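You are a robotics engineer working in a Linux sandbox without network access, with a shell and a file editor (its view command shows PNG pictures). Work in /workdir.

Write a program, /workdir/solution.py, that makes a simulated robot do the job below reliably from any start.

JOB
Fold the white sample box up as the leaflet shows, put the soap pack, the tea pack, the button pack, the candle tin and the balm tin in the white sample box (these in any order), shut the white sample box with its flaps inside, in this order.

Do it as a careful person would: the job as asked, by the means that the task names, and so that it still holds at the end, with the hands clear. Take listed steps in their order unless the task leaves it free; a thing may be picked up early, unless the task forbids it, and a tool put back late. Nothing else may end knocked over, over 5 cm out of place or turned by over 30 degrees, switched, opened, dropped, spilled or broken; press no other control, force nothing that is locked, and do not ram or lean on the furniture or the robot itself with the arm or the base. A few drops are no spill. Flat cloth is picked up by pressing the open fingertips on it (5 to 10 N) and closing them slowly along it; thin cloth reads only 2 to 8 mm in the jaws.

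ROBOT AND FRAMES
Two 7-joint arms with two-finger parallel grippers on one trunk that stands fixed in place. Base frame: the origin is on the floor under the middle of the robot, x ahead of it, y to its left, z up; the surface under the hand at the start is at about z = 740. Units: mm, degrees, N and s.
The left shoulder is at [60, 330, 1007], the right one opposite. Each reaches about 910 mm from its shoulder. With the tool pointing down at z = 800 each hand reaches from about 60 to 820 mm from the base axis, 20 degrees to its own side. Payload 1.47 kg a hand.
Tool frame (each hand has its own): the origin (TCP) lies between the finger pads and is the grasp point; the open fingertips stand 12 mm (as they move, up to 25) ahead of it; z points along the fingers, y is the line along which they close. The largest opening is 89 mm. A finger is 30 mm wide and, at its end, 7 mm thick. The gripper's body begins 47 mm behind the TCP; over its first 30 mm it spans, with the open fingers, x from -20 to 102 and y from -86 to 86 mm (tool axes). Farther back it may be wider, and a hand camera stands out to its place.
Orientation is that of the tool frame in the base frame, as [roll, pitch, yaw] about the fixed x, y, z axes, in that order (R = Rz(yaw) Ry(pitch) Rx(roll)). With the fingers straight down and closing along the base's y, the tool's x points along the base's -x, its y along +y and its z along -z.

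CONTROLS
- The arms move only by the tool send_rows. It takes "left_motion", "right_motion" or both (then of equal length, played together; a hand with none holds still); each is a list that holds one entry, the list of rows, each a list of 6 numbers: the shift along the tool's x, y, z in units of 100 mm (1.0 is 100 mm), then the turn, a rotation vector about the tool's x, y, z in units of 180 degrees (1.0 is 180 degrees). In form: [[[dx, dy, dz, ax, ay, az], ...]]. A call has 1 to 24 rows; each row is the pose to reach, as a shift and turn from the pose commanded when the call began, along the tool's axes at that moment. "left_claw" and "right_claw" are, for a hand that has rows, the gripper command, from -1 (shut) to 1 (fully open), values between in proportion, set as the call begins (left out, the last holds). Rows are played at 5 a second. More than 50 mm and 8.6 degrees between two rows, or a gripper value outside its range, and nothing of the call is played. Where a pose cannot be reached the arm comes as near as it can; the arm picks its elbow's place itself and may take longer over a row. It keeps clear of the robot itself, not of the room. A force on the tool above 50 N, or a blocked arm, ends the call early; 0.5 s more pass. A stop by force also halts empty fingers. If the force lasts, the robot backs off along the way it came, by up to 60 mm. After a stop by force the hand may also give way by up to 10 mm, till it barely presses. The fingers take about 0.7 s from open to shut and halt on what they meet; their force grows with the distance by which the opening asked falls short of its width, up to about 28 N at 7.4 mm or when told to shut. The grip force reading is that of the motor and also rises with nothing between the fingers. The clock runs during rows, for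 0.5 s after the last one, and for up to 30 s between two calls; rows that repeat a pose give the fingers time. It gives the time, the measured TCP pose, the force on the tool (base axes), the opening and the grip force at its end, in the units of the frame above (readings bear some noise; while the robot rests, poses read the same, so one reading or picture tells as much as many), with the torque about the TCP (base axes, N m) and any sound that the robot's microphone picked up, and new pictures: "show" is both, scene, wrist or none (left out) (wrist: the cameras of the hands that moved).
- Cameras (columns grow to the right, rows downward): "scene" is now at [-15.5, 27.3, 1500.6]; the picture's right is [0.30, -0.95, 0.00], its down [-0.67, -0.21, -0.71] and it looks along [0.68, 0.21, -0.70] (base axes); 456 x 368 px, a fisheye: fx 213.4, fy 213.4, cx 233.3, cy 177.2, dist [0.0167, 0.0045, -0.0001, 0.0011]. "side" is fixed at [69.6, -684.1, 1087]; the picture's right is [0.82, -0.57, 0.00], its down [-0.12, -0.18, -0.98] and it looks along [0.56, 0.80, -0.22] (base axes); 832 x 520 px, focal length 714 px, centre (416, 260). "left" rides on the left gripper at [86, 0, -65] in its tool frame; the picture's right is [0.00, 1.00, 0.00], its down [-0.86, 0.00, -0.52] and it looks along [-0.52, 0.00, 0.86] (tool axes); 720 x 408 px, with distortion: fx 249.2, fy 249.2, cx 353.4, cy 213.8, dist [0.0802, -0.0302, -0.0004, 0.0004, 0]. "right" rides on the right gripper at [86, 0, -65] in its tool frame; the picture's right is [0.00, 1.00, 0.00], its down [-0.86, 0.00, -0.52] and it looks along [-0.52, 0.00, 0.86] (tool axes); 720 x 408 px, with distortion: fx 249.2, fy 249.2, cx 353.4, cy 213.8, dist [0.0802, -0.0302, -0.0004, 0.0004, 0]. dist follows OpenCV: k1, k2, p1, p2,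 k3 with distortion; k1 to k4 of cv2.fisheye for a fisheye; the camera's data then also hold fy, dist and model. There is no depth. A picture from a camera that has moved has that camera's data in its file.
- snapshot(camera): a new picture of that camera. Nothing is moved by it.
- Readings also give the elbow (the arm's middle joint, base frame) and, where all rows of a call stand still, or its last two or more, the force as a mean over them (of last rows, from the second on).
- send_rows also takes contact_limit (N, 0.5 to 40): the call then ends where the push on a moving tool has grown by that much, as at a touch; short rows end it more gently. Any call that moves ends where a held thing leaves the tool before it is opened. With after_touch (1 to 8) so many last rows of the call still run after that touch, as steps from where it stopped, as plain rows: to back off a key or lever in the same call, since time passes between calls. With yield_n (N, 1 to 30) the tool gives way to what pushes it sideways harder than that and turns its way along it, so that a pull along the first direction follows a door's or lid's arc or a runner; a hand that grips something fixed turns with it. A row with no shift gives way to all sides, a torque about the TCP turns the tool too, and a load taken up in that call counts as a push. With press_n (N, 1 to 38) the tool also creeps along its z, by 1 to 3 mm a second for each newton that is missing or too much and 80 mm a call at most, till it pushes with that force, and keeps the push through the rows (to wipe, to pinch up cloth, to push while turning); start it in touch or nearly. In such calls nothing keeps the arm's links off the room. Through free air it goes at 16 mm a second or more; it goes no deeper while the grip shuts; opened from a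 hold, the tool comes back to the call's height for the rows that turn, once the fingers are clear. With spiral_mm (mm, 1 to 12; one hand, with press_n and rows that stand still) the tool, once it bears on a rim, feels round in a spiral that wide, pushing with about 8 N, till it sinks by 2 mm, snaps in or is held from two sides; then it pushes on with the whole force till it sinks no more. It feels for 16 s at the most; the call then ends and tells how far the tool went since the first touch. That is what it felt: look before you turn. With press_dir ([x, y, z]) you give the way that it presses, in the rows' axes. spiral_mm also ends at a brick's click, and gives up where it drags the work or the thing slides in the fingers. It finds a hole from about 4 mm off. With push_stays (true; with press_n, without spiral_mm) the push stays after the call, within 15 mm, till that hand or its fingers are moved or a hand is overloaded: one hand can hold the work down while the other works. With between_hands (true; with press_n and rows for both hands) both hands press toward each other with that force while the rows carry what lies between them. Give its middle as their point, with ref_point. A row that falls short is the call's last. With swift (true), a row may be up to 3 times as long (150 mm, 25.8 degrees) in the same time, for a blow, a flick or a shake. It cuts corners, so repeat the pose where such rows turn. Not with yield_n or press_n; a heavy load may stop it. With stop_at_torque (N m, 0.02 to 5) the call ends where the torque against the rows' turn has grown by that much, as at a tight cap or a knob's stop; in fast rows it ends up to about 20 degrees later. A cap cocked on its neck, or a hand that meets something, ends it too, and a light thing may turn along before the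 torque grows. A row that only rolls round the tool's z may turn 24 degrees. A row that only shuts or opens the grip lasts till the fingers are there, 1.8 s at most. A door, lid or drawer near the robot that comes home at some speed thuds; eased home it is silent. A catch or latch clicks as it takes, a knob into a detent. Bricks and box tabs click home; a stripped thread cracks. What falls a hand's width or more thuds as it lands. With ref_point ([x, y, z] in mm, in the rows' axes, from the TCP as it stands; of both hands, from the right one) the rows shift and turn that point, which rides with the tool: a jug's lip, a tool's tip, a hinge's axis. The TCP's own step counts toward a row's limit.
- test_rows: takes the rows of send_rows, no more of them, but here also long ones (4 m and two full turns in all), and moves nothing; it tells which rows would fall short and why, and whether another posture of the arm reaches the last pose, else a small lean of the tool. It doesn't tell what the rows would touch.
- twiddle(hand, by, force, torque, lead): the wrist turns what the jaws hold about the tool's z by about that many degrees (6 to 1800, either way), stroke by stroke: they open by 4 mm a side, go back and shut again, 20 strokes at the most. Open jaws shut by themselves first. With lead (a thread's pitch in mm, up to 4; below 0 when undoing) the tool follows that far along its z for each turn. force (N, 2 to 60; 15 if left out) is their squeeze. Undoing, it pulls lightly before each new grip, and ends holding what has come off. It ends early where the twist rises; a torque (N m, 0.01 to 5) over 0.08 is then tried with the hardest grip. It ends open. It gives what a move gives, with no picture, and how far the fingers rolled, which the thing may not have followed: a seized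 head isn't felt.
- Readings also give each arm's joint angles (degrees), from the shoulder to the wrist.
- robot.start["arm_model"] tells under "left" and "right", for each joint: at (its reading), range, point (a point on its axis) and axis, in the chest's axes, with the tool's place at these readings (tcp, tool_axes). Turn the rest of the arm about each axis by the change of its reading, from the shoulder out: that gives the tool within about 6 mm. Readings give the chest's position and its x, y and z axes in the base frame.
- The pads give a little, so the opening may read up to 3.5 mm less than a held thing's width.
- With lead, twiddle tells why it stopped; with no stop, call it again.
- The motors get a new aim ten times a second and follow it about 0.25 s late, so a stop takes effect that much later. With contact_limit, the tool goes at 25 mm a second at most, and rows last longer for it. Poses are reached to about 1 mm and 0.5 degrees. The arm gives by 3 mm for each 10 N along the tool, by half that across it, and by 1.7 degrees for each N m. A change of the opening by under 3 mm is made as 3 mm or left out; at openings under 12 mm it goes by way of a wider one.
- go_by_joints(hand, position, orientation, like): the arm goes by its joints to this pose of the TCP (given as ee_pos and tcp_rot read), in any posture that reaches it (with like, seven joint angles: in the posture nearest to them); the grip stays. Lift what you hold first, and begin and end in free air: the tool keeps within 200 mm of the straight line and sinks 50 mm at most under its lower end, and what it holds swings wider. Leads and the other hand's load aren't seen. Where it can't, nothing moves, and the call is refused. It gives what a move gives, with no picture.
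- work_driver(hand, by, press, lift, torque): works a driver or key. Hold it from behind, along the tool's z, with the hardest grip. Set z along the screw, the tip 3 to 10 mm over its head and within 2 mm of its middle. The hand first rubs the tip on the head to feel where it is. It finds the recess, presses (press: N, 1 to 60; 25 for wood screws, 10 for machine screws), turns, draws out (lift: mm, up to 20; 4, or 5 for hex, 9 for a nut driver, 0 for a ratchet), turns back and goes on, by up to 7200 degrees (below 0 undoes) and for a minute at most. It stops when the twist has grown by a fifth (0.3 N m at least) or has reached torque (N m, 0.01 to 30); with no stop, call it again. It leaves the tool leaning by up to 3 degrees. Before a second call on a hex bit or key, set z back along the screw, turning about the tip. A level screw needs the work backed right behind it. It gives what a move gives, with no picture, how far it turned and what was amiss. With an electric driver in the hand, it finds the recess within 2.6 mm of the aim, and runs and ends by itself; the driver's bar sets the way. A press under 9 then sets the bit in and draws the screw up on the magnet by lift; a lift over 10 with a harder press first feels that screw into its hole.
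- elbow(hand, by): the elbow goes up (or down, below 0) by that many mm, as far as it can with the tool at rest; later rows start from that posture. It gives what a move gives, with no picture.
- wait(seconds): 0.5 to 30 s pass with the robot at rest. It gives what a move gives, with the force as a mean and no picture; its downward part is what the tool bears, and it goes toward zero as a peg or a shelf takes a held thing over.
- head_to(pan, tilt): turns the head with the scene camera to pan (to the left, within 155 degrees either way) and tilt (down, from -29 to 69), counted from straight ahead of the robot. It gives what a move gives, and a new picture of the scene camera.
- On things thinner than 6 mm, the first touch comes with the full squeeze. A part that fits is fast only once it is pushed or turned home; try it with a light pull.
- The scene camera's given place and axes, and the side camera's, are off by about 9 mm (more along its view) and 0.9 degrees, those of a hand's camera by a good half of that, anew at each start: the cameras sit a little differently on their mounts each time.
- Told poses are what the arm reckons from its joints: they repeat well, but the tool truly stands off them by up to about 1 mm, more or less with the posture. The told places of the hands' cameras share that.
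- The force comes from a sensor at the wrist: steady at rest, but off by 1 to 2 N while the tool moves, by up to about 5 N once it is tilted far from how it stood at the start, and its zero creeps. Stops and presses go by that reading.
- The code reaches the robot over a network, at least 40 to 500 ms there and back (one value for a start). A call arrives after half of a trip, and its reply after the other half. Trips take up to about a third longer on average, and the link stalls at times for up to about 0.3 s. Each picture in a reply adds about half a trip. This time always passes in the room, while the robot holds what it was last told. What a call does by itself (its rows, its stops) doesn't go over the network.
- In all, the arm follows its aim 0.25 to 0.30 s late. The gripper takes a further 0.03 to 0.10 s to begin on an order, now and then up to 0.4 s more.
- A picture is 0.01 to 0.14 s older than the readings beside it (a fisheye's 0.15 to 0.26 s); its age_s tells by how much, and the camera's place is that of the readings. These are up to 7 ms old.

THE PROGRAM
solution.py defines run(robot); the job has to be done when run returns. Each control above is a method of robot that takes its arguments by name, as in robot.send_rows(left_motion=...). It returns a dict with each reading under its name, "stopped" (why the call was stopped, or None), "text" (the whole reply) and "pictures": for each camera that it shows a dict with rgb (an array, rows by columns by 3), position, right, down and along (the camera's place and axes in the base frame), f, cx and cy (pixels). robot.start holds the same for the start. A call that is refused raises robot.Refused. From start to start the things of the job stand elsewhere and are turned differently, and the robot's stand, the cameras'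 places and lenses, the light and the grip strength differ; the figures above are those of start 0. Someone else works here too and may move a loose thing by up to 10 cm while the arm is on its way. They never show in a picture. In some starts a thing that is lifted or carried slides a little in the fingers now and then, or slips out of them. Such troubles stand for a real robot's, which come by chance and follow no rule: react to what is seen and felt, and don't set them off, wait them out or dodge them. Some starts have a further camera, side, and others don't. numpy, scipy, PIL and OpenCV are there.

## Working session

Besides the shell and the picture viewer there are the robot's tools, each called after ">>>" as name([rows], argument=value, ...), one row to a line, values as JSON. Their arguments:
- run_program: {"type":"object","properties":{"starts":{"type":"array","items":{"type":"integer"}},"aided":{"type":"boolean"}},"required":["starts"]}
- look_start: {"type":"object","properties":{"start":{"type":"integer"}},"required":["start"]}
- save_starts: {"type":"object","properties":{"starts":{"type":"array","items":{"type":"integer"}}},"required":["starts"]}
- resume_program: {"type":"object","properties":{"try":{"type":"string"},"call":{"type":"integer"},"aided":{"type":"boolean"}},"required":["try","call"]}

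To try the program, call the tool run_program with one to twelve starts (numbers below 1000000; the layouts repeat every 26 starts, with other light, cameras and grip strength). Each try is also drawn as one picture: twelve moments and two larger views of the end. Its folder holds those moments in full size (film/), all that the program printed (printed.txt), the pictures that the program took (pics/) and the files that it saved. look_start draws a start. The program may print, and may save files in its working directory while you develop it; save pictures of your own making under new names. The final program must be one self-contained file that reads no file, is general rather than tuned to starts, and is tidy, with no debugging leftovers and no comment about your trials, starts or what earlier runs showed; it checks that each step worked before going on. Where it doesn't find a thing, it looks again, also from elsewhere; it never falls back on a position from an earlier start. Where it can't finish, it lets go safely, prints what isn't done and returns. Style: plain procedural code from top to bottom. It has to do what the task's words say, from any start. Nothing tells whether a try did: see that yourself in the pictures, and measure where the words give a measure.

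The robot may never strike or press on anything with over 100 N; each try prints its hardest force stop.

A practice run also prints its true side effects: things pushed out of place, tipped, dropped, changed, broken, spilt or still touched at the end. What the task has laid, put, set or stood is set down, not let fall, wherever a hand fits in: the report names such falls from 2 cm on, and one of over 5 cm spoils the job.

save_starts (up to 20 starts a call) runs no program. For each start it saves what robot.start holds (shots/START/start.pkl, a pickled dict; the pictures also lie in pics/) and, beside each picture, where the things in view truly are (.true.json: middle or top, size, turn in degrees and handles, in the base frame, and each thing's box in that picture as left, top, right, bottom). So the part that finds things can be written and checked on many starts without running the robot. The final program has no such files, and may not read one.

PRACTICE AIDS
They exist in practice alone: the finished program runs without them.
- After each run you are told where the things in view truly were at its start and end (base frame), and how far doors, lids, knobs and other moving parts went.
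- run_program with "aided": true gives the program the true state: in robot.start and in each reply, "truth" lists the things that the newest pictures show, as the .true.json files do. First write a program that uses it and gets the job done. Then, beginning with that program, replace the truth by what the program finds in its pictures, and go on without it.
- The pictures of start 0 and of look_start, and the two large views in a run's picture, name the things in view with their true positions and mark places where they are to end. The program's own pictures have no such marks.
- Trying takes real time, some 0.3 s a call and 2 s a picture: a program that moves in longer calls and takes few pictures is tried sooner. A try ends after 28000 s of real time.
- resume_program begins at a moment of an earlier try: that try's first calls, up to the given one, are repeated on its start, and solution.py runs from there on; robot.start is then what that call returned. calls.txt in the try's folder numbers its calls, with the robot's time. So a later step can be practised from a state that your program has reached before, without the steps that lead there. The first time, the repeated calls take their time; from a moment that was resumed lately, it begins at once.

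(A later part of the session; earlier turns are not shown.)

```bash
cd /workdir; sed -n 1100,1691p solution.py
```

```text
                cost = 150 * any(shift) + np.hypot(*shift) + np.linalg.norm(end[:2] - goal) / 2 - 8 * abs(angle)
                plans.append((cost, shift, path, turns, end))
    if not plans:
        raise Trouble('there is no room to turn the blank')
    _, shift, path, turns, end = min(plans, key=lambda plan: plan[0])
    if any(shift):
        drag_blank(shift)
    elif push_round(path, turns):
        S['box'] = end
    return not any(shift)


def bring_blank():
    """Bring the blank in front of the robot, its lid to the left, where both hands reach it."""
    stand_by(R)
    goal = np.array([S['work'] + 10, 23.0])
    turned = True
    for _ in range(16):
        if abs(S['box'][2]) > (7 if turned else 3):
            turned = turn_blank(goal)
        elif np.linalg.norm(goal - S['box'][:2]) > 17:
            drag_blank(goal - S['box'][:2])
        else:
            return
        rise(L, 60)
        middle = placed(BALANCE, S['box'])
        hover(L, tool((min(middle[0] + 20, 620), middle[1] - 50, 220), -90, frame=BASE))
        measure_box(L)
    raise Trouble('the blank could not be brought within reach of both hands')


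def calibrate():
    """Look at the flat blank from three sides with each hand, to learn how the cameras sit on them."""
    for _ in range(3):
        pics = []
        for hand, views in ((L, ((0, 180, 130, -120), (40, -40, 200, -30), (30, 230, 110, 60))),
                            (R, ((0, -60, 130, 120), (40, 110, 200, 30), (30, -130, 110, -60)))):
            for *point, heading in views:
                hover(hand, tool(point, heading))
                pics += look(hand)
            stand_by(hand)
        if fit_mounts(pics):
            return
        measure_box(L, R)
        bring_blank()
    raise Trouble('the blank could not be measured')


# ---------------------------------------------------------------- folding

def on_panel(name, radius, angle, lean=0):
    """The pose in which the fingertips' edge bears on the back of a panel folded up by angle."""
    _, hinge, out, _ = PANELS[name]
    cos, sin = np.cos(np.radians(angle)), np.sin(np.radians(angle))
    outward, upward = radius * cos + CARD / 2 * sin, radius * sin - CARD / 2 * cos
    return tool(np.array([*hinge, CARD / 2]) + toward(out) * outward + UP * upward, out, lean, TOE)


def beside(name, distance, height):
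    """The pose in which the fingertips' edge stands that far out from a panel's hinge."""
    _, hinge, out, _ = PANELS[name]
    return tool(np.array([*hinge, height]) + toward(out) * distance, out, tip=TOE)


def catch_edge(hand, name, length, newtons):
    """Set the fingertips on the table and against the edge of a flat panel. Tells whether they bear on it."""
    _, hinge, out, _ = PANELS[name]
    move(hand, beside(name, length + 5, 6), step=20)
    make_good(hand, beside(name, length + 5, 4))
    touch_down(hand, 10)
    lean_on(hand, newtons, -toward(out), 7)
    return (fingertip(hand, TOE) - [*hinge, 0]) @ toward(out) > length - 14


def lift_edge(hand, name, radius, angle, newtons):
    """Bend up the edge that the fingertips bear against, by their friction on it."""
    inward, start = -toward(PANELS[name][2]), aim(hand)
    press(hand, [shifted(start, inward * radius * (1 - np.cos(a)) + UP * (2 + radius * np.sin(a)))
                 for a in np.radians(np.arange(4, angle + 1, 4))], newtons, inward)


def overfold(name, hand, radius, angle):
    """Push a raised panel over to an angle and hold it there till the crease sets. Tells whether it got that far."""
    move(hand, *[on_panel(name, radius, a) for a in np.linspace(75, angle, 12)])
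    far_enough = make_good(hand, on_panel(name, radius, angle))
    act('wait', seconds=9)
    move(hand, *[on_panel(name, radius, a) for a in np.linspace(angle - 10, 60, 10)])
    return far_enough


def crease(name, worker, holder, hold_at, lean_to, length, angle, rest):
    """Raise a short panel by its edge while the other hand pins the card, and fold it past upright so that it stays."""
    def holding(height):
        return tool((*hold_at, height), PANELS[name][2] + 180, 18 / abs(toward(lean_to)[1]), lean_to=lean_to)

    for newtons in (14, 16, 18):
        if S['folds'].get(name) == rest:
            return
        move_hands({holder: [holding(85), holding(9)], worker: [beside(name, length + 16, z) for z in (85, 30)]},
                   step=30, jaws=0)
        pin(holder, 32)
        raised = S['folds'].get(name, 0) > 20
        if raised:
            move(worker, beside(name, length + 4, 12))
        elif catch_edge(worker, name, length, newtons):
            lift_edge(worker, name, length, 52, newtons)
            raised = True
        S['box'][:2] = placed([*(fingertip(holder)[:2] - hold_at), 0], S['box'])[:2]
        creased = raised and overfold(name, worker, length - 11, angle)
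        move_hands({holder: [holding(95)], worker: [beside(name, 70, 95)]}, step=30)
        S['folds'][name] = rest
        S['folds'][name] = min(seen_fold(measure_box(worker, holder), name, [rest, 30, 0]), rest if creased else 70)
    if S['folds'][name] != rest:
        raise Trouble('a panel would not fold up')


def fold_sides():
    """Fold both side walls up."""
    travel(L, tool((-120, 0, 140), 180))
    travel(R, tool((120, 0, 140), 0))
    measure_box(L, R)
    for sx, worker, holder in ((1, R, L), (-1, L, R)):
        crease(('side', sx), worker, holder, (-58 * sx, 0), 90 * sx, 53.3, 147, 87)
        S['folds'].update({('ear', sx, sy): -12 for sy in (-1, 1)})


def stand_off():
    """Hold the hands over the two ends of the tray, from where their cameras see all of it."""
    move_hands({L: [tool((0, 130, 100), 90)], R: [tool((0, -130, 100), -90)]}, jaws=0)


def fold_ear(sx, sy):
    """Sweep an ear inward, well past square, while the other hand pins the box's floor.

    The sweep begins low and with the hand leaning away, or the side would tip in and dig the ear into the card.
    """
    worker, holder = (L, R) if sy > 0 else (R, L)
    name = 'ear', sx, sy

    def sweeping(angle, lift=0):
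        cos, sin = np.cos(np.radians(angle)), np.sin(np.radians(angle))
        radius, lean, height = (np.interp(angle, [40, 80], ends) for ends in ((56, 40), (20, 0), (7.5, 16)))
        point = sx * (88.5 - radius * sin + 15.5 * cos), sy * (73.2 + radius * cos + 15.5 * sin), height + lift
        return tool(point, 90 * sy, lean, lean_to=90 - 90 * sx)

    def holding(height):
        return tool((-56 * sx, -40 * sy, height), -90 * sy)

    for attempt in range(3):
        stand_off()
        move_hands({holder: [holding(80), holding(7)], worker: [sweeping(-50, 75), sweeping(-50, 55)]}, step=30)
        pin(holder, 20)
        stuck = (move(worker, sweeping(-50), contact_limit=4)
                 or move(worker, *[sweeping(a) for a in np.linspace(-35, 152, 18)], contact_limit=9 + 3 * attempt))
        if not stuck:
            act('wait', seconds=6)
            move(worker, *[sweeping(a) for a in np.linspace(140, 65, 7)])
        rise(worker, 70)
        rise(holder, 70)
        stand_off()
        S['folds'][name] = 90
        if seen_fold(measure_box(L, R), name, [90, 20, 0, -20]) == 90 and not stuck:
            return
        S['folds'][name] = 0
    raise Trouble('an ear would not fold in')


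def fold_ears():
    """Fold the four ears of the side walls in."""
    move(R, tool((120, -100, 130), -45), tool((60, -200, 130), -90))
    travel(L, tool((0, 150, 140), 90))
    for sx, sy in ((1, 1), (-1, 1), (-1, -1), (1, -1)):
        if S['folds']['ear', sx, sy] != 90:
            fold_ear(sx, sy)


def square_sides():
    """Nudge both sides upright, so that the ears lie low enough for the front wall to roll over them."""
    for way, step in (([(130, 95), (130, 35)], 40), ([(97, 35)] * 10, 6), ([(112, 35), (130, 95)], 30)):
        move_hands({L: [tool((-x, 12, z), 90) for x, z in way], R: [tool((x, -12, z), -90) for x, z in way]}, step=step)
    stand_off()
    pics = measure_box(L, R)
    if any(seen_fold(pics, ('side', sx), [87, 30, 0]) < 87 for sx in (-1, 1)):
        raise Trouble('a side does not stand upright')


def scoop_front():
    """Get the fingertips under the front wall: lift its edge, then push in so that it climbs up them."""
    move(R, beside('front', 122, 30))
    catch_edge(R, 'front', 112, 12)
    lift_edge(R, 'front', 56, 64, 14)
    move(R, *[tool((0, y, height), -90, lean, TOE)
              for y, height, lean in ((-146, 48, 0), (-145, 45, 10), (-145, 46, 20), (-144, 50, 30))], step=3)


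def raise_front():
    """Raise the front wall and bend its top over the ears. Tells whether the hand then felt it spring back."""
    def bending(angle):
        cos, sin = np.cos(np.radians(angle)), np.sin(np.radians(angle))
        point = 0, -76.5 + 44 * sin - CARD / 2 * cos, 54.5 + 44 * cos + CARD / 2 * sin
        return tool(point, -90, 28 - 0.26 * angle, TOE)

    scoop_front()
    move(R, *[on_panel('front', radius, a, 30) for a, radius in ((45, 87), (55, 91), (70, 94), (90, 94))], step=8)
    move(R, *[bending(a) for a in (30, 60, 80, 88)], step=6)
    bent = act('wait', seconds=6)['right_force'][2] > 2
    move(R, *[tool((0, y, z), -90, tip=TOE) for y, z in ((-50, 85), (-90, 95), (-140, 85))], step=15)
    return bent


def roll_front():
    """Push the inner wall over and down with one finger and close on it, while the other backs the front wall.

    The hand leans so that the load bends that finger the way it is stiff. Tells whether the wall went down.
    """
    def straddling(y, height, width, lean):
        return tool((0, y, height), 0, lean, np.add(open_tip(width), (0, -width / 2, 0)), lean_to=-90)

    first, last = (66, 66) if S['folds'].get('inner') else (82, 76)
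    move(R, straddling(-150, 82, 56, 34), jaws=56)
    move(R, *[straddling(y, height, 56, 34) for y, height in ((-140, first), (-72, first), (-37, last))], step=8)
    for y, height, width, lean in ((-32, 62, 53, 24), (-31, 50, 50, 18), (-34, 39, 46, 14), (-40, 29, 40, 8),
                                   (-49, 21, 30, 3), (-58, 19, 21, 0)):
        for _ in range(2):
            if not move(R, straddling(y, height, width, lean), jaws=width, step=4):
                break
        if np.linalg.norm(force(R)) > 20:
            return False
    S['folds'].update(rim=56, inner=55)
    return opening(R) < 29 and force(R)[2] < 8


def on_front_wall(height):
    """The pose in which the jaws straddle the upright front wall."""
    return tool((0, -73.2, height), 0)


def pinch_front():
    """Pinch the inner wall to the front wall. Its tabs drag on the floor: lifting the tray a little frees them."""
    for _ in range(4):
        move(R, on_front_wall(22), jaws=min(opening(R) + 10, 31))
        if move(R, on_front_wall(10), contact_limit=8):
            return False
        set_jaws(R, 0)
        for height in (10, 14, 18, 22, 26):
            if opening(R) > 12:
                move(R, *[on_front_wall(height)] * 6)
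        move(R, on_front_wall(10), step=4)
        if opening(R) < 12:
            return opening(R) > 6
        set_jaws(R, opening(R) + 6)
    return False


def lock_front():
    """Pinch the front wall, and press on its top till both tabs click into the floor."""
    for _ in range(3):
        if not pinch_front():
            return False
        set_jaws(R, 22)
        rise(R, 75)
        move(R, on_front_wall(66), jaws=0)
        if not move(R, on_front_wall(50), contact_limit=2):
            return False
        pin(R, 30)
        rise(R, 75)
        if S['clicks'] >= 2:
            return True
        move(R, on_front_wall(62), jaws=31)
    return False


def fold_front():
    """Raise the front wall, roll it over the ears and lock it, while the left hand pins the floor."""
    for _ in range(4):
        move_hands({L: [tool((0, 45, z), 90, 20, HEEL) for z in (90, 7)],
                    R: [beside('front', 125, z) for z in (90, 85)]}, step=30, jaws=0)
        pin(L, 28)
        S['clicks'] = 0
        if not S['folds'].get('front') and raise_front():
            S['folds'].update(front=50, rim=40)
        rolled = S['folds'].get('front') and roll_front()
        move(L, tool((0, 45, 70), 90, 20, HEEL), tool((0, 200, 120), 90), step=25)
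        if rolled and lock_front():
            break
        set_jaws(R, 60)
        rise(R, 110)
        hover(R, tool((0, -200, 130), -90))
        measure_box(L, R)
    else:
        raise Trouble('the front wall would not roll over and lock')
    S['folds'].update({'front': 90, 'rim': 84, 'inner': 96, ('side', -1): 89, ('side', 1): 89})
    S['firm'] = ['front', ('side', -1), ('side', 1)]
    move(R, tool((60, -150, 120), -20))
    measure_box(R, L)


def shift_tray(where):
    """Slide the tray by its front wall."""
    for _ in range(3):
        move(R, on_front_wall(90), on_front_wall(62), jaws=35)
        if not move(R, on_front_wall(15), contact_limit=4):
            set_jaws(R, 0)
            S['box'] = np.array(where, float)
            move(R, on_front_wall(15), step=20)
            set_jaws(R, 25)
        rise(R, 90)
        move_hands({R: [tool((80, -60, 120), 0)], L: [tool((0, 260, 130), 90)]}, jaws=0)
        measure_box(R, L)
        if np.all(np.abs(S['box'] - where) < [10, 10, 3]):
            return
    raise Trouble('the tray could not be moved')


def fold_lid_flaps():
    """Crease the lid's two wings and its flap while the lid still lies flat."""
    travel(L, tool((-140, 215, 140), 180))
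    crease(('wing', -1), L, R, (52, 215), -56, 46, 148, 88)
    crease(('wing', 1), R, L, (-52, 215), 90, 46, 148, 88)
    move(R, tool((80, 100, 130), -45), tool((0, -50, 130), -90))
    travel(L, tool((0, 330, 140), 90))
    crease('flap', L, R, (0, 155), -90, 46.3, 140, 84)


def look_into_box():
    """Measure the tray's place from over its front wall, from where the camera also sees what lies in it."""
    for _ in range(2):
        hover(R, tool((0, -20, 150), -90))
        set_jaws(R, 0)
        pics = measure_box(R)
        if np.linalg.norm(fingertip(R) - (0, -20, 150)) < 25:
            break
    return pics


def push_back_wall(angles):
    """Push the lid from behind, so that the back wall goes through these angles."""
    move(L, *[on_panel('back', 175, a, 35) for a in angles], step=15)


def raise_back():
    """Lift the lid by its flap, then push it and the back wall upright from behind."""
    hinge = np.array([0, 76.5, CARD / 2])

    def on_flap(angle, out=0):
        point = np.array([0, 275.5, 26]) + out * toward(90) * 0.1 + out * UP
        return tool(hinge + about((1, 0, 0), angle) @ (point - hinge), 0, 6 - angle, lean_to=90)

    for _ in range(3):
        move(R, tool((0, -65, 90), -90, 20, HEEL), tool((0, -35, 7), -90, 20, HEEL), step=30)
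        pin(R, 10)
        move(L, on_flap(0, 70), on_flap(0, 28), jaws=40)
        move(L, on_flap(0), contact_limit=4)
        set_jaws(L, 0)
        move(L, *[on_flap(a) for a in np.linspace(5, 56, 12)])
        act('wait', seconds=4)
        move(L, *[on_flap(a) for a in (49, 42, 34, 26)])
        set_jaws(L, 40)
        move(L, on_flap(26, 55), tool((0, 290, 180), 45), tool((0, 310, 150), 90, 35, TOE), jaws=40)
        S['folds']['back'] = seen_fold(look(L, R), 'back', [16, 25, 8, 0])
        if S['folds']['back'] > 8:
            break
    else:
        raise Trouble('the lid would not lift')
    move(L, tool((0, 295, 25), 90, 35, TOE), tool((0, 255, 25), 90, 35, TOE), jaws=0)
    push_back_wall(np.linspace(10, 94, 15))
    act('wait', seconds=8)
    push_back_wall(np.linspace(85, 30, 8))
    move_hands({L: [tool((0, 320, 130), 90, 20, TOE)], R: [tool((0, -65, 90), -90, 20, HEEL)]})
    move(L, tool((0, 340, 200), 90))
    S['folds']['back'] = 42
    pics = look_into_box()
    S['folds']['back'] = seen_fold(pics, 'back', [42, 36, 48, 54, 30, 20, 10])
    if S['folds']['back'] < 30:
        raise Trouble('the back wall would not stand up')


# ---------------------------------------------------------------- packing and shutting

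def lies_in_box(name):
    """Look into the tray, from another side too if need be. Tells whether the thing lies there."""
    for x in (0, 80, -80):
        move(R, tool((x, -20, 150), -90), jaws=0)
        where, share = fit_thing(look(R)[0], name, placed([*THINGS[name]['place'], 0], S['box']))
        if share > 0.25 and in_tray(where):
            S['things'][name] = where
            return True
    return False


def clear_of_walls(name):
    """Whether a thing in the tray leaves room for the lid's wings and flap."""
    x, y, _ = in_box_frame(placed(thing_corners(name), S['things'][name])).T
    return np.abs(x).max() < 81 and y.min() > -64


def lift_in(name, wanted):
    """Carry a thing up to the front wall and over it, and set it down in the tray. Tells whether that went well.

    Before the wall it is touched down once: if it has slid in the fingers, it is left there to be taken anew.
    """
    grasp = pick_up(name, wanted)
    if not grasp:
        return False
    _, heading, _, width, high = grasp
    x, y = THINGS[name]['place']
    square, lay = S['box'][2] + wanted, S['things'][name]

    def held(y, lift):
        return grasp_pose(placed((x, y, 0), S['box']), square, 0, width, high + lift)

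    if in_tray(lay):
        arrived = not move(R, grasp_pose(lay, heading, 0, width, high + 30), held(y, 30), step=20)
    else:
        arrived = (carry(name, grasp, placed((x, -140, 0), S['box'])[:2], square) and lower(R) < high + 8.5
                   and not move(R, held(-130, 69), held(y, 69), held(y, 30), step=30) and opening(R) > 12)
    set_down(R)
    rise(R, 75, step=20)
    look_into_box()
    if arrived and lies_in_box(name) and clear_of_walls(name):
        return True
    locate(name)
    return False


def put_in(name):
    """Put a thing in its place in the tray. One that has fallen in and cannot be taken again is left as it lies."""
    wanted = -THINGS[name]['lies']
    for attempt in range(10):
        if attempt > 4 and in_tray(S['things'][name]) and is_flat(name, look_down(name, S['things'][name])):
            return
        if choose_grasp(name, wanted)[0] < 0 and attempt % 2 == 0:
            set_aside(name)
        elif lift_in(name, wanted):
            return
    raise Trouble(f'the {name} could not be put in')


def part_packs():
    """Open the fingers between the first two packs, to make room for the third."""
    move(R, tool((-1, -23, 90), -90), tool((-1, -23, 28), -90), jaws=0)
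    if not move(R, tool((-1, -23, 14.5), -90), contact_limit=3):
        for width in (18, 30, 41, 52):
            move(R, *[tool((-1, -23, 14.5), -90, tip=open_tip(width))] * 2, jaws=width)
        set_jaws(R, 35)
    rise(R, 90)


def pack():
    """Put the five things in, and at the end look at each once more."""
    look_into_box()
    for name in THINGS:
        if not in_tray(S['things'][name]):
            if name == 'button pack':
                part_packs()
            put_in(name)
    for name in THINGS:
        if not lies_in_box(name):
            locate(name)
            if not in_tray(S['things'][name]):
                put_in(name)
                look_into_box()


def on_lid(angle, radius=75, lean=0):
    """The pose in which the left fingertips' edge bears on the lid, bent over by angle from the upright back wall."""
    turn, shift = panel_frames({'back': 90, 'lid': angle})['lid']
    return tool(turn @ (0, PANELS['lid'][1][1] + radius, 0) + shift, 90, lean, TOE)


def tucking(angle, radius):
    """The pose in which the right fingertips' edge holds the flap bent in under the lid, which stands at angle."""
    turn, shift = panel_frames({'back': 90, 'lid': angle, 'flap': 107})['flap']
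    return tool(turn @ (0, PANELS['flap'][1][1] + radius, 0) + shift, -90, 18, TOE)


def shut():
    """Push the lid over with the left hand; the right one steadies the tray, and then tucks the flap in."""
    def in_front(y, height):
        return tool((0, y, height), -90, 18, TOE)

    move(R, in_front(-66, 100), in_front(-66, 68), jaws=0)
    move(R, in_front(-66, 50), contact_limit=2)
    pin(R, 8)
    move(L, tool((0, 320, 130), 90, 20, TOE), on_panel('back', 195, 25, 35), jaws=0)
    push_back_wall(np.linspace(30, 95, 9))
    move(L, on_lid(15, 115, 25), step=10)
    if move(L, on_lid(30, 100, 15), on_lid(42, 85, 8), on_lid(52), step=8, contact_limit=10):
        raise Trouble('a wing of the lid does not go in')
    move(R, in_front(-75, 72), in_front(-100, 84), step=10)
    move(L, on_lid(58), on_lid(65), step=5)
    move(R, tucking(65, 31), step=6)
    if move_hands({L: [on_lid(70), on_lid(75)], R: [tucking(70, 28), tucking(75, 21)]}, step=4, contact_limit=8):
        raise Trouble("the lid's flap does not go in")
    move(R, in_front(-90, 78), in_front(-160, 110), step=15)
    S['folds'].update({'back': 90, 'lid': 90, 'flap': 88})
    for seconds in (20, 30):
        move(L, on_lid(77), on_lid(84), on_lid(92), step=5)
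        pressing = act('wait', seconds=seconds)['left_force'][2]
        rise(L, 150, step=15)
        act('wait', seconds=10)
        angle = seen_fold(look(L, R), 'lid', [90, 82, 70, 55, 40])
        if angle == 90 and pressing < 20:
            stand_by(L)
            stand_by(R)
            return
        if angle < 80:
            S['folds'].update({'back': 70, 'lid': 50})
            break
    raise Trouble('the lid would not stay shut')


# ---------------------------------------------------------------- the job

def look_round():
    """Find the table, the blank and the five things."""
    first = look(L, R)
    stand_by(L)
    stand_by(R)
    feel_table()
    pics = look(L, R)
    for place in search_box(pics + look('scene'), {}, range(-180, 180, 4)):
        S['box'] = place
        if fit_mounts(first + pics):
            break
    else:
        measure_box(L, R)
    pics += look('scene')
    survey_table(pics)
    S['work'] = max(470, S['near'] + 170)
    survey_things(pics)


def tray_to_the_right():
    """Slide the tray to the right, so that both hands reach its lid."""
    shift_tray((S['work'], -125, 0))


def let_go():
    """Set down what a hand still holds, open the jaws and lift both hands clear."""
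    for hand in (R, L):
        S['aim'].pop(hand, None)
        try:
            if opening(hand) > 25 and S['last'][hand + '_finger_force'] > 8:
                move(hand, shifted(aim(hand), -UP * fingertip(hand)[2]), contact_limit=3)
            set_jaws(hand, opening(hand) + 12)
            rise(hand, 260, step=20)
        except (Trouble, S['robot'].Refused):
            pass


def start_afresh():
    """Bring both arms back to an easy posture, and see where the box is now."""
    stand_by(R)
    stand_by(L)
    if S['things']:
        measure_box(L, R)


STEPS = [(look_round, 'finding the box and the five things'),
         (clear_the_ground, 'making room for folding'),
         (bring_blank, 'laying the blank within reach'),
         (calibrate, 'measuring the blank'),
         (fold_sides, 'folding the sides up'),
         (fold_ears, 'folding the ears in'),
         (square_sides, 'squaring the sides'),
         (fold_front, 'rolling the front wall over the ears'),
         (tray_to_the_right, 'making room for the lid'),
         (fold_lid_flaps, "folding the lid's wings and flap"),
         (raise_back, 'raising the back wall'),
         (pack, 'packing the five things'),
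         (shut, 'shutting the box')]


def run(robot):
    """Do the steps in their order. Each checks its own work, and is tried three times at most."""
    S.update(robot=robot, last=robot.start, table=740.0, box=np.zeros(3), folds={}, firm=[], things={}, aim={},
             clicks=0, mount={camera: np.zeros(6) for camera in (L, R, 'scene')}, room=np.full((150, 250), 99.0))
    for number, (step, _) in enumerate(STEPS):
        for attempt in range(3):
            try:
                if attempt:
                    start_afresh()
                step()
                break
            except (Trouble, robot.Refused) as trouble:
                print('Trouble:', trouble)
                let_go()
        else:
            print('Not done:', ', '.join(words for _, words in STEPS[number:]))
            return
    print('The box is folded, packed and shut.')
```

>>> run_program(starts=[70,71,72,73,74,75,76,77,78,79,80,81])

```text
start 70: the program ran to its end; ended at 1066 s after 565 calls; force stops 0; side effects: none; picture: runs/086_start70/film.png
truly, at the start (base frame, mm): white sample box middle [491.0, 38.0, 741.0], turned -40.0 degrees; soap pack middle [433.0, -183.0, 749.0], turned -141.0 degrees; white sample box inside top [492.0, 39.0, 743.0], turned -40.0 degrees; tea pack middle [479.0, -310.0, 749.0], turned -139.0 degrees; button pack middle [763.0, -80.0, 748.0], turned -161.0 degrees; candle tin middle [593.0, -217.0, 749.0], turned 36.0 degrees; balm tin middle [681.0, -173.0, 749.0], turned 55.0 degrees; white sample box left side middle [404.0, 111.0, 741.0], turned to -0.0 degrees (shut 90.0, open 0.0); white sample box left back ear middle [470.0, 189.0, 741.0], turned to 0.0 degrees (shut 90.0, open 0.0); white sample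 box back wall middle [557.0, 117.0, 741.0], turned to -0.0 degrees (shut 90.0, open 0.0); white sample box left front ear middle [338.0, 32.0, 741.0], turned to -0.0 degrees (shut 90.0, open 0.0); white sample box left lid wing middle [544.0, 260.0, 741.0], turned to 0.0 degrees (shut 90.0, open 0.0); white sample box front wall middle [424.0, -41.0, 741.0], turned to -0.0 degrees (shut 90.0, open 0.0); white sample box right front ear middle [511.0, -113.0, 741.0], turned to -0.0 degrees (shut 90.0, open 0.0); white sample box lid middle [620.0, 192.0, 741.0], turned to 0.0 degrees (shut 90.0, open 0.0); white sample box wall top middle [405.0, -64.0, 741.0], turned to -0.0 degrees (shut 90.0, open 0.0)
truly, at the end (base frame, mm): white sample box middle [468.0, -141.0, 741.0], turned 0.0 degrees; soap pack middle [412.0, -170.0, 752.0], turned 90.0 degrees; white sample box inside top [468.0, -139.0, 743.0], turned 0.0 degrees; tea pack middle [521.0, -162.0, 752.0], turned 90.0 degrees; button pack middle [465.0, -163.0, 751.0], turned -180.0 degrees; candle tin middle [433.0, -104.0, 752.0], turned 23.0 degrees; balm tin middle [500.0, -104.0, 752.0], turned -107.0 degrees; white sample box wall top middle [468.0, -214.0, 795.0], turned to 89.8 degrees (shut 90.0, open 0.0); white sample box right front ear middle [525.0, -214.0, 768.0], turned to 89.6 degrees (shut 90.0, open 0.0); white sample box lid flap middle [468.0, -206.0, 776.0], turned to 88.3 degrees (shut 90.0, open 0.0); white sample box front wall middle [468.0, -218.0, 768.0], turned to 89.5 degrees (shut 90.0, open 0.0); white sample box inner wall middle [468.0, -211.0, 768.0], turned to 89.4 degrees (shut 90.0, open 0.0); white sample box lid middle [468.0, -134.0, 796.0], turned to 91.2 degrees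 (shut 90.0, open 0.0); white sample box left front ear middle [410.0, -214.0, 768.0], turned to 89.6 degrees (shut 90.0, open 0.0); white sample box right lid wing middle [550.0, -137.0, 776.0], turned to 88.8 degrees (shut 90.0, open 0.0); white sample box right side middle [554.0, -141.0, 768.0], turned to 89.5 degrees (shut 90.0, open 0.0)
truly, parts that move: white sample box left side turns from 90 (shut) to 0 (open) degrees: -0 at the start, -0 to 146.7 on the way, 89.2 at the end; white sample box left back ear turns from 90 (shut) to 0 (open) degrees: 0 at the start, -27.9 to 151.5 on the way, 90 at the end; white sample box back wall turns from 90 (shut) to 0 (open) degrees: -0 at the start, -0.2 to 90.5 on the way, 87.5 at the end; white sample box left front ear turns from 90 (shut) to 0 (open) degrees: -0 at the start, -27.9 to 149.9 on the way, 89.6 at the end; white sample box left lid wing turns from 90 (shut) to 0 (open) degrees: 0 at the start, 0 to 148.6 on the way, 88.3 at the end; white sample box front wall turns from 90 (shut) to 0 (open) degrees: -0 at the start, -0 to 89.9 on the way, 89.5 at the end; white sample box right front ear turns from 90 (shut) to 0 (open) degrees: -0 at the start, -27.9 to 150 on the way, 89.6 at the end; white sample box lid turns from 90 (shut) to 0 (open) degrees: 0 at the start, -0.5 to 92.2 on the way, 91.2 at the end
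The box is folded, packed and shut.

start 71: the program ran to its end; ended at 1045 s after 532 calls; force stops 0; side effects: none; picture: runs/086_start71/film.png
truly, at the start (base frame, mm): white sample box middle [512.0, 206.0, 741.0], turned 79.0 degrees; soap pack middle [614.0, -21.0, 749.0], turned 106.0 degrees; white sample box inside top [510.0, 206.0, 743.0], turned 79.0 degrees; tea pack middle [721.0, -146.0, 749.0], turned -15.0 degrees; button pack middle [856.0, -34.0, 748.0], turned -15.0 degrees; candle tin middle [710.0, 9.0, 749.0], turned -138.0 degrees; balm tin middle [511.0, -23.0, 749.0], turned -115.0 degrees; white sample box back wall middle [410.0, 226.0, 741.0], turned to -0.0 degrees (shut 90.0, open 0.0); white sample box left back ear middle [389.0, 115.0, 741.0], turned to 0.0 degrees (shut 90.0, open 0.0); white sample box lid middle [314.0, 245.0, 741.0], turned to -0.0 degrees (shut 90.0, open 0.0); white sample box left side middle [490.0, 95.0, 741.0], turned to -0.0 degrees (shut 90.0, open 0.0); white sample box left lid wing middle [291.0, 146.0, 741.0], turned to 0.0 degrees (shut 90.0, open 0.0); white sample box right back ear middle [433.0, 337.0, 741.0], turned to 0.0 degrees (shut 90.0, open 0.0); white sample box right side middle [534.0, 317.0, 741.0], turned to -0.0 degrees (shut 90.0, open 0.0); white sample box right lid wing middle [331.0, 346.0, 741.0], turned to 0.0 degrees (shut 90.0, open 0.0); white sample box front wall middle [613.0, 186.0, 741.0], turned to -0.0 degrees (shut 90.0, open 0.0)
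truly, at the end (base frame, mm): white sample box middle [469.0, -136.0, 741.0], turned 1.0 degrees; soap pack middle [413.0, -161.0, 752.0], turned 91.0 degrees; white sample box inside top [469.0, -135.0, 743.0], turned 1.0 degrees; tea pack middle [521.0, -157.0, 752.0], turned -89.0 degrees; button pack middle [467.0, -159.0, 751.0], turned 0.0 degrees; candle tin middle [434.0, -100.0, 752.0], turned -174.0 degrees; balm tin middle [501.0, -99.0, 752.0], turned -158.0 degrees; white sample box wall top middle [470.0, -210.0, 794.0], turned to 91.8 degrees (shut 90.0, open 0.0); white sample box lid flap middle [470.0, -202.0, 777.0], turned to 88.6 degrees (shut 90.0, open 0.0); white sample box right front ear middle [528.0, -209.0, 768.0], turned to 89.6 degrees (shut 90.0, open 0.0); white sample box front wall middle [470.0, -213.0, 768.0], turned to 89.5 degrees (shut 90.0, open 0.0); white sample box inner wall middle [470.0, -206.0, 768.0], turned to 87.5 degrees (shut 90.0, open 0.0); white sample box lid middle [469.0, -129.0, 797.0], turned to 90.8 degrees (shut 90.0, open 0.0); white sample box left front ear middle [413.0, -211.0, 768.0], turned to 89.6 degrees (shut 90.0, open 0.0); white sample box right lid wing middle [551.0, -132.0, 776.0], turned to 89.5 degrees (shut 90.0, open 0.0); white sample box right side middle [556.0, -135.0, 768.0], turned to 89.5 degrees (shut 90.0, open 0.0)
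truly, parts that move: white sample box back wall turns from 90 (shut) to 0 (open) degrees: -0 at the start, -0.2 to 90.5 on the way, 87.5 at the end; white sample box left back ear turns from 90 (shut) to 0 (open) degrees: 0 at the start, -28.6 to 152.7 on the way, 89.9 at the end; white sample box lid turns from 90 (shut) to 0 (open) degrees: -0 at the start, -0.6 to 92.1 on the way, 90.8 at the end; white sample box left side turns from 90 (shut) to 0 (open) degrees: -0 at the start, -0 to 147 on the way, 89.4 at the end; white sample box left lid wing turns from 90 (shut) to 0 (open) degrees: 0 at the start, 0 to 149.5 on the way, 88.9 at the end; white sample box right back ear turns from 90 (shut) to 0 (open) degrees: 0 at the start, -35.7 to 153.4 on the way, 89.9 at the end; white sample box right side turns from 90 (shut) to 0 (open) degrees: -0 at the start, -0 to 148.7 on the way, 89.5 at the end; white sample box right lid wing turns from 90 (shut) to 0 (open) degrees: 0 at the start, 0 to 150.6 on the way, 89.5 at the end
The box is folded, packed and shut.

start 72: the program ran to its end; ended at 990 s after 492 calls; force stops 0; side effects: none; picture: runs/086_start72/film.png
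truly, at the start (base frame, mm): white sample box middle [644.0, 177.0, 741.0], turned 21.0 degrees; soap pack middle [541.0, -59.0, 749.0], turned -9.0 degrees; white sample box inside top [643.0, 178.0, 743.0], turned 21.0 degrees; tea pack middle [739.0, -214.0, 749.0], turned 103.0 degrees; button pack middle [777.0, -21.0, 748.0], turned 60.0 degrees; candle tin middle [733.0, -104.0, 749.0], turned 44.0 degrees; balm tin middle [639.0, -105.0, 749.0], turned -160.0 degrees; white sample box back wall middle [607.0, 273.0, 741.0], turned to -0.0 degrees (shut 90.0, open 0.0); white sample box left side middle [538.0, 136.0, 741.0], turned to -0.0 degrees (shut 90.0, open 0.0); white sample box left back ear middle [501.0, 232.0, 741.0], turned to 0.0 degrees (shut 90.0, open 0.0); white sample box right side middle [749.0, 218.0, 741.0], turned to -0.0 degrees (shut 90.0, open 0.0); white sample box right back ear middle [712.0, 313.0, 741.0], turned to 0.0 degrees (shut 90.0, open 0.0); white sample box front wall middle [681.0, 80.0, 741.0], turned to -0.0 degrees (shut 90.0, open 0.0); white sample box lid middle [571.0, 365.0, 741.0], turned to 0.0 degrees (shut 90.0, open 0.0); white sample box wall top middle [692.0, 53.0, 741.0], turned to -0.0 degrees (shut 90.0, open 0.0); white sample box left front ear middle [575.0, 40.0, 741.0], turned to -0.0 degrees (shut 90.0, open 0.0)
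truly, at the end (base frame, mm): white sample box middle [466.0, -137.0, 741.0], turned 0.0 degrees; soap pack middle [411.0, -160.0, 752.0], turned -90.0 degrees; white sample box inside top [466.0, -135.0, 743.0], turned 0.0 degrees; tea pack middle [519.0, -160.0, 752.0], turned 90.0 degrees; button pack middle [463.0, -160.0, 751.0], turned -1.0 degrees; candle tin middle [433.0, -99.0, 752.0], turned 9.0 degrees; balm tin middle [498.0, -99.0, 752.0], turned 167.0 degrees; white sample box wall top middle [466.0, -210.0, 795.0], turned to 87.6 degrees (shut 90.0, open 0.0); white sample box right front ear middle [524.0, -210.0, 768.0], turned to 89.6 degrees (shut 90.0, open 0.0); white sample box lid flap middle [466.0, -202.0, 776.0], turned to 88.5 degrees (shut 90.0, open 0.0); white sample box front wall middle [466.0, -214.0, 768.0], turned to 89.5 degrees (shut 90.0, open 0.0); white sample box inner wall middle [466.0, -206.0, 769.0], turned to 91.6 degrees (shut 90.0, open 0.0); white sample box lid middle [466.0, -129.0, 796.0], turned to 91.0 degrees (shut 90.0, open 0.0); white sample box left front ear middle [409.0, -210.0, 768.0], turned to 89.6 degrees (shut 90.0, open 0.0); white sample box right lid wing middle [549.0, -134.0, 776.0], turned to 89.4 degrees (shut 90.0, open 0.0); white sample box right side middle [553.0, -137.0, 768.0], turned to 89.5 degrees (shut 90.0, open 0.0)
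truly, parts that move: white sample box back wall turns from 90 (shut) to 0 (open) degrees: -0 at the start, -0.4 to 90.5 on the way, 87.5 at the end; white sample box left side turns from 90 (shut) to 0 (open) degrees: -0 at the start, -0 to 146.4 on the way, 89.1 at the end; white sample box left back ear turns from 90 (shut) to 0 (open) degrees: 0 at the start, -27.9 to 152.6 on the way, 90 at the end; white sample box right side turns from 90 (shut) to 0 (open) degrees: -0 at the start, -0 to 144.4 on the way, 89.5 at the end; white sample box right back ear turns from 90 (shut) to 0 (open) degrees: 0 at the start, -22.6 to 152.1 on the way, 90 at the end; white sample box front wall turns from 90 (shut) to 0 (open) degrees: -0 at the start, -0.1 to 90 on the way, 89.5 at the end; white sample box lid turns from 90 (shut) to 0 (open) degrees: 0 at the start, -0.4 to 91.8 on the way, 91 at the end; white sample box wall top turns from 90 (shut) to 0 (open) degrees: -0 at the start, -0 to 96.7 on the way, 87.6 at the end
The box is folded, packed and shut.

start 73: the program ran to its end; ended at 971 s after 486 calls; force stops 0; side effects: none; picture: runs/086_start73/film.png
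truly, at the start (base frame, mm): white sample box middle [454.0, 133.0, 741.0], turned 20.0 degrees; soap pack middle [844.0, -119.0, 749.0], turned -5.0 degrees; white sample box inside top [453.0, 135.0, 743.0], turned 20.0 degrees; tea pack middle [633.0, -15.0, 749.0], turned -52.0 degrees; button pack middle [807.0, 49.0, 748.0], turned 71.0 degrees; candle tin middle [589.0, -104.0, 749.0], turned 157.0 degrees; balm tin middle [720.0, 42.0, 749.0], turned -170.0 degrees; white sample box back wall middle [418.0, 230.0, 741.0], turned to -0.0 degrees (shut 90.0, open 0.0); white sample box right back ear middle [524.0, 269.0, 741.0], turned to 0.0 degrees (shut 90.0, open 0.0); white sample box lid middle [384.0, 322.0, 741.0], turned to 0.0 degrees (shut 90.0, open 0.0); white sample box right lid wing middle [479.0, 361.0, 741.0], turned to 0.0 degrees (shut 90.0, open 0.0); white sample box right side middle [560.0, 173.0, 741.0], turned to -0.0 degrees (shut 90.0, open 0.0); white sample box left back ear middle [312.0, 190.0, 741.0], turned to 0.0 degrees (shut 90.0, open 0.0); white sample box left lid wing middle [287.0, 290.0, 741.0], turned to 0.0 degrees (shut 90.0, open 0.0); white sample box lid flap middle [352.0, 410.0, 741.0], turned to 0.0 degrees (shut 90.0, open 0.0); white sample box left side middle [348.0, 94.0, 741.0], turned to -0.0 degrees (shut 90.0, open 0.0)
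truly, at the end (base frame, mm): white sample box middle [470.0, -139.0, 741.0], turned 0.0 degrees; soap pack middle [413.0, -163.0, 752.0], turned -91.0 degrees; white sample box inside top [470.0, -137.0, 743.0], turned 0.0 degrees; tea pack middle [521.0, -162.0, 752.0], turned -90.0 degrees; button pack middle [465.0, -161.0, 751.0], turned 0.0 degrees; candle tin middle [433.0, -103.0, 752.0], turned 128.0 degrees; balm tin middle [500.0, -102.0, 752.0], turned 149.0 degrees; white sample box wall top middle [470.0, -213.0, 795.0], turned to 89.3 degrees (shut 90.0, open 0.0); white sample box lid flap middle [470.0, -204.0, 779.0], turned to 89.3 degrees (shut 90.0, open 0.0); white sample box right front ear middle [527.0, -212.0, 768.0], turned to 89.6 degrees (shut 90.0, open 0.0); white sample box front wall middle [470.0, -216.0, 768.0], turned to 89.5 degrees (shut 90.0, open 0.0); white sample box inner wall middle [470.0, -209.0, 768.0], turned to 89.9 degrees (shut 90.0, open 0.0); white sample box lid middle [469.0, -132.0, 798.0], turned to 90.0 degrees (shut 90.0, open 0.0); white sample box left front ear middle [413.0, -213.0, 768.0], turned to 89.6 degrees (shut 90.0, open 0.0); white sample box right lid wing middle [551.0, -135.0, 778.0], turned to 90.3 degrees (shut 90.0, open 0.0); white sample box right side middle [556.0, -138.0, 768.0], turned to 89.6 degrees (shut 90.0, open 0.0)
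truly, parts that move: white sample box back wall turns from 90 (shut) to 0 (open) degrees: -0 at the start, -0.2 to 90.5 on the way, 87.4 at the end; white sample box right back ear turns from 90 (shut) to 0 (open) degrees: 0 at the start, -40.5 to 150.5 on the way, 90 at the end; white sample box lid turns from 90 (shut) to 0 (open) degrees: 0 at the start, -0.5 to 92.2 on the way, 90 at the end; white sample box right lid wing turns from 90 (shut) to 0 (open) degrees: 0 at the start, 0 to 151.7 on the way, 90.3 at the end; white sample box right side turns from 90 (shut) to 0 (open) degrees: -0 at the start, -0 to 149.9 on the way, 89.6 at the end; white sample box left back ear turns from 90 (shut) to 0 (open) degrees: 0 at the start, -27.9 to 153.3 on the way, 90 at the end; white sample box left lid wing turns from 90 (shut) to 0 (open) degrees: 0 at the start, 0 to 149 on the way, 88.6 at the end; white sample box lid flap turns from 90 (shut) to 0 (open) degrees: 0 at the start, 0 to 142.6 on the way, 89.3 at the end
The box is folded, packed and shut.

start 74: the program ran to its end; ended at 1029 s after 492 calls; force stops 0; side effects: none; picture: runs/086_start74/film.png
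truly, at the start (base frame, mm): white sample box middle [576.0, 212.0, 742.0], turned -20.0 degrees; soap pack middle [505.0, -79.0, 749.0], turned 52.0 degrees; white sample box inside top [576.0, 214.0, 743.0], turned -20.0 degrees; tea pack middle [462.0, -229.0, 749.0], turned 2.0 degrees; button pack middle [590.0, -180.0, 748.0], turned -13.0 degrees; candle tin middle [677.0, -170.0, 749.0], turned -35.0 degrees; balm tin middle [630.0, -75.0, 749.0], turned 88.0 degrees; white sample box left front ear middle [435.0, 154.0, 741.0], turned to 0.0 degrees (shut 90.0, open 0.0); white sample box wall top middle [531.0, 87.0, 741.0], turned to 0.0 degrees (shut 90.0, open 0.0); white sample box front wall middle [541.0, 115.0, 741.0], turned to 0.0 degrees (shut 90.0, open 0.0); white sample box inner wall middle [521.0, 59.0, 741.0], turned to 0.0 degrees (shut 90.0, open 0.0); white sample box left side middle [469.0, 250.0, 742.0], turned to 0.0 degrees (shut 90.0, open 0.0); white sample box right front ear middle [648.0, 78.0, 741.0], turned to -0.0 degrees (shut 90.0, open 0.0); white sample box left back ear middle [504.0, 347.0, 742.0], turned to 0.0 degrees (shut 90.0, open 0.0); white sample box right side middle [682.0, 174.0, 742.0], turned to 0.0 degrees (shut 90.0, open 0.0); white sample box back wall middle [611.0, 309.0, 741.0], turned to -0.0 degrees (shut 90.0, open 0.0)
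truly, at the end (base frame, mm): white sample box middle [468.0, -139.0, 741.0], turned 0.0 degrees; soap pack middle [414.0, -162.0, 752.0], turned -90.0 degrees; white sample box inside top [468.0, -138.0, 743.0], turned 0.0 degrees; tea pack middle [522.0, -162.0, 752.0], turned -90.0 degrees; button pack middle [465.0, -161.0, 751.0], turned 0.0 degrees; candle tin middle [434.0, -103.0, 752.0], turned -62.0 degrees; balm tin middle [500.0, -102.0, 752.0], turned 64.0 degrees; white sample box wall top middle [469.0, -213.0, 794.0], turned to 92.0 degrees (shut 90.0, open 0.0); white sample box right front ear middle [526.0, -213.0, 768.0], turned to 89.6 degrees (shut 90.0, open 0.0); white sample box lid flap middle [469.0, -204.0, 775.0], turned to 88.1 degrees (shut 90.0, open 0.0); white sample box front wall middle [469.0, -216.0, 768.0], turned to 89.5 degrees (shut 90.0, open 0.0); white sample box inner wall middle [469.0, -209.0, 768.0], turned to 87.2 degrees (shut 90.0, open 0.0); white sample box lid middle [468.0, -132.0, 796.0], turned to 91.6 degrees (shut 90.0, open 0.0); white sample box left front ear middle [411.0, -213.0, 768.0], turned to 89.6 degrees (shut 90.0, open 0.0); white sample box right lid wing middle [550.0, -135.0, 775.0], turned to 90.7 degrees (shut 90.0, open 0.0); white sample box right side middle [555.0, -139.0, 768.0], turned to 89.5 degrees (shut 90.0, open 0.0)
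truly, parts that move: white sample box left front ear turns from 90 (shut) to 0 (open) degrees: 0 at the start, -32.8 to 151.3 on the way, 89.6 at the end; white sample box wall top turns from 90 (shut) to 0 (open) degrees: 0 at the start, 0 to 97.1 on the way, 92 at the end; white sample box front wall turns from 90 (shut) to 0 (open) degrees: 0 at the start, -0.1 to 89.9 on the way, 89.5 at the end; white sample box inner wall turns from 90 (shut) to 0 (open) degrees: 0 at the start, 0 to 108 on the way, 87.2 at the end; white sample box left side turns from 90 (shut) to 0 (open) degrees: 0 at the start, 0 to 148 on the way, 89.5 at the end; white sample box right front ear turns from 90 (shut) to 0 (open) degrees: -0 at the start, -31.3 to 151.1 on the way, 89.6 at the end; white sample box left back ear turns from 90 (shut) to 0 (open) degrees: 0 at the start, -32.8 to 154.1 on the way, 90 at the end; white sample box right side turns from 90 (shut) to 0 (open) degrees: 0 at the start, 0 to 147.7 on the way, 89.5 at the end
The box is folded, packed and shut.

start 75: the program ran to its end; ended at 1132 s after 472 calls; force stops 0; side effects: none; picture: runs/086_start75/film.png
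truly, at the start (base frame, mm): white sample box middle [630.0, 327.0, 741.0], turned -2.0 degrees; soap pack middle [554.0, -50.0, 749.0], turned 7.0 degrees; white sample box inside top [630.0, 328.0, 743.0], turned -2.0 degrees; tea pack middle [517.0, 39.0, 749.0], turned 47.0 degrees; button pack middle [732.0, -71.0, 748.0], turned 163.0 degrees; candle tin middle [493.0, 156.0, 749.0], turned -40.0 degrees; balm tin middle [636.0, 77.0, 749.0], turned 42.0 degrees; white sample box left front ear middle [514.0, 228.0, 741.0], turned to -0.0 degrees (shut 90.0, open 0.0); white sample box left side middle [517.0, 330.0, 741.0], turned to -0.0 degrees (shut 90.0, open 0.0); white sample box front wall middle [627.0, 224.0, 741.0], turned to -0.0 degrees (shut 90.0, open 0.0); white sample box wall top middle [626.0, 194.0, 741.0], turned to -0.0 degrees (shut 90.0, open 0.0); white sample box inner wall middle [625.0, 164.0, 741.0], turned to -0.0 degrees (shut 90.0, open 0.0); white sample box left back ear middle [520.0, 433.0, 741.0], turned to 0.0 degrees (shut 90.0, open 0.0); white sample box back wall middle [633.0, 430.0, 741.0], turned to -0.0 degrees (shut 90.0, open 0.0); white sample box right front ear middle [740.0, 221.0, 741.0], turned to -0.0 degrees (shut 90.0, open 0.0); white sample box left lid wing middle [534.0, 534.0, 741.0], turned to 0.0 degrees (shut 90.0, open 0.0)
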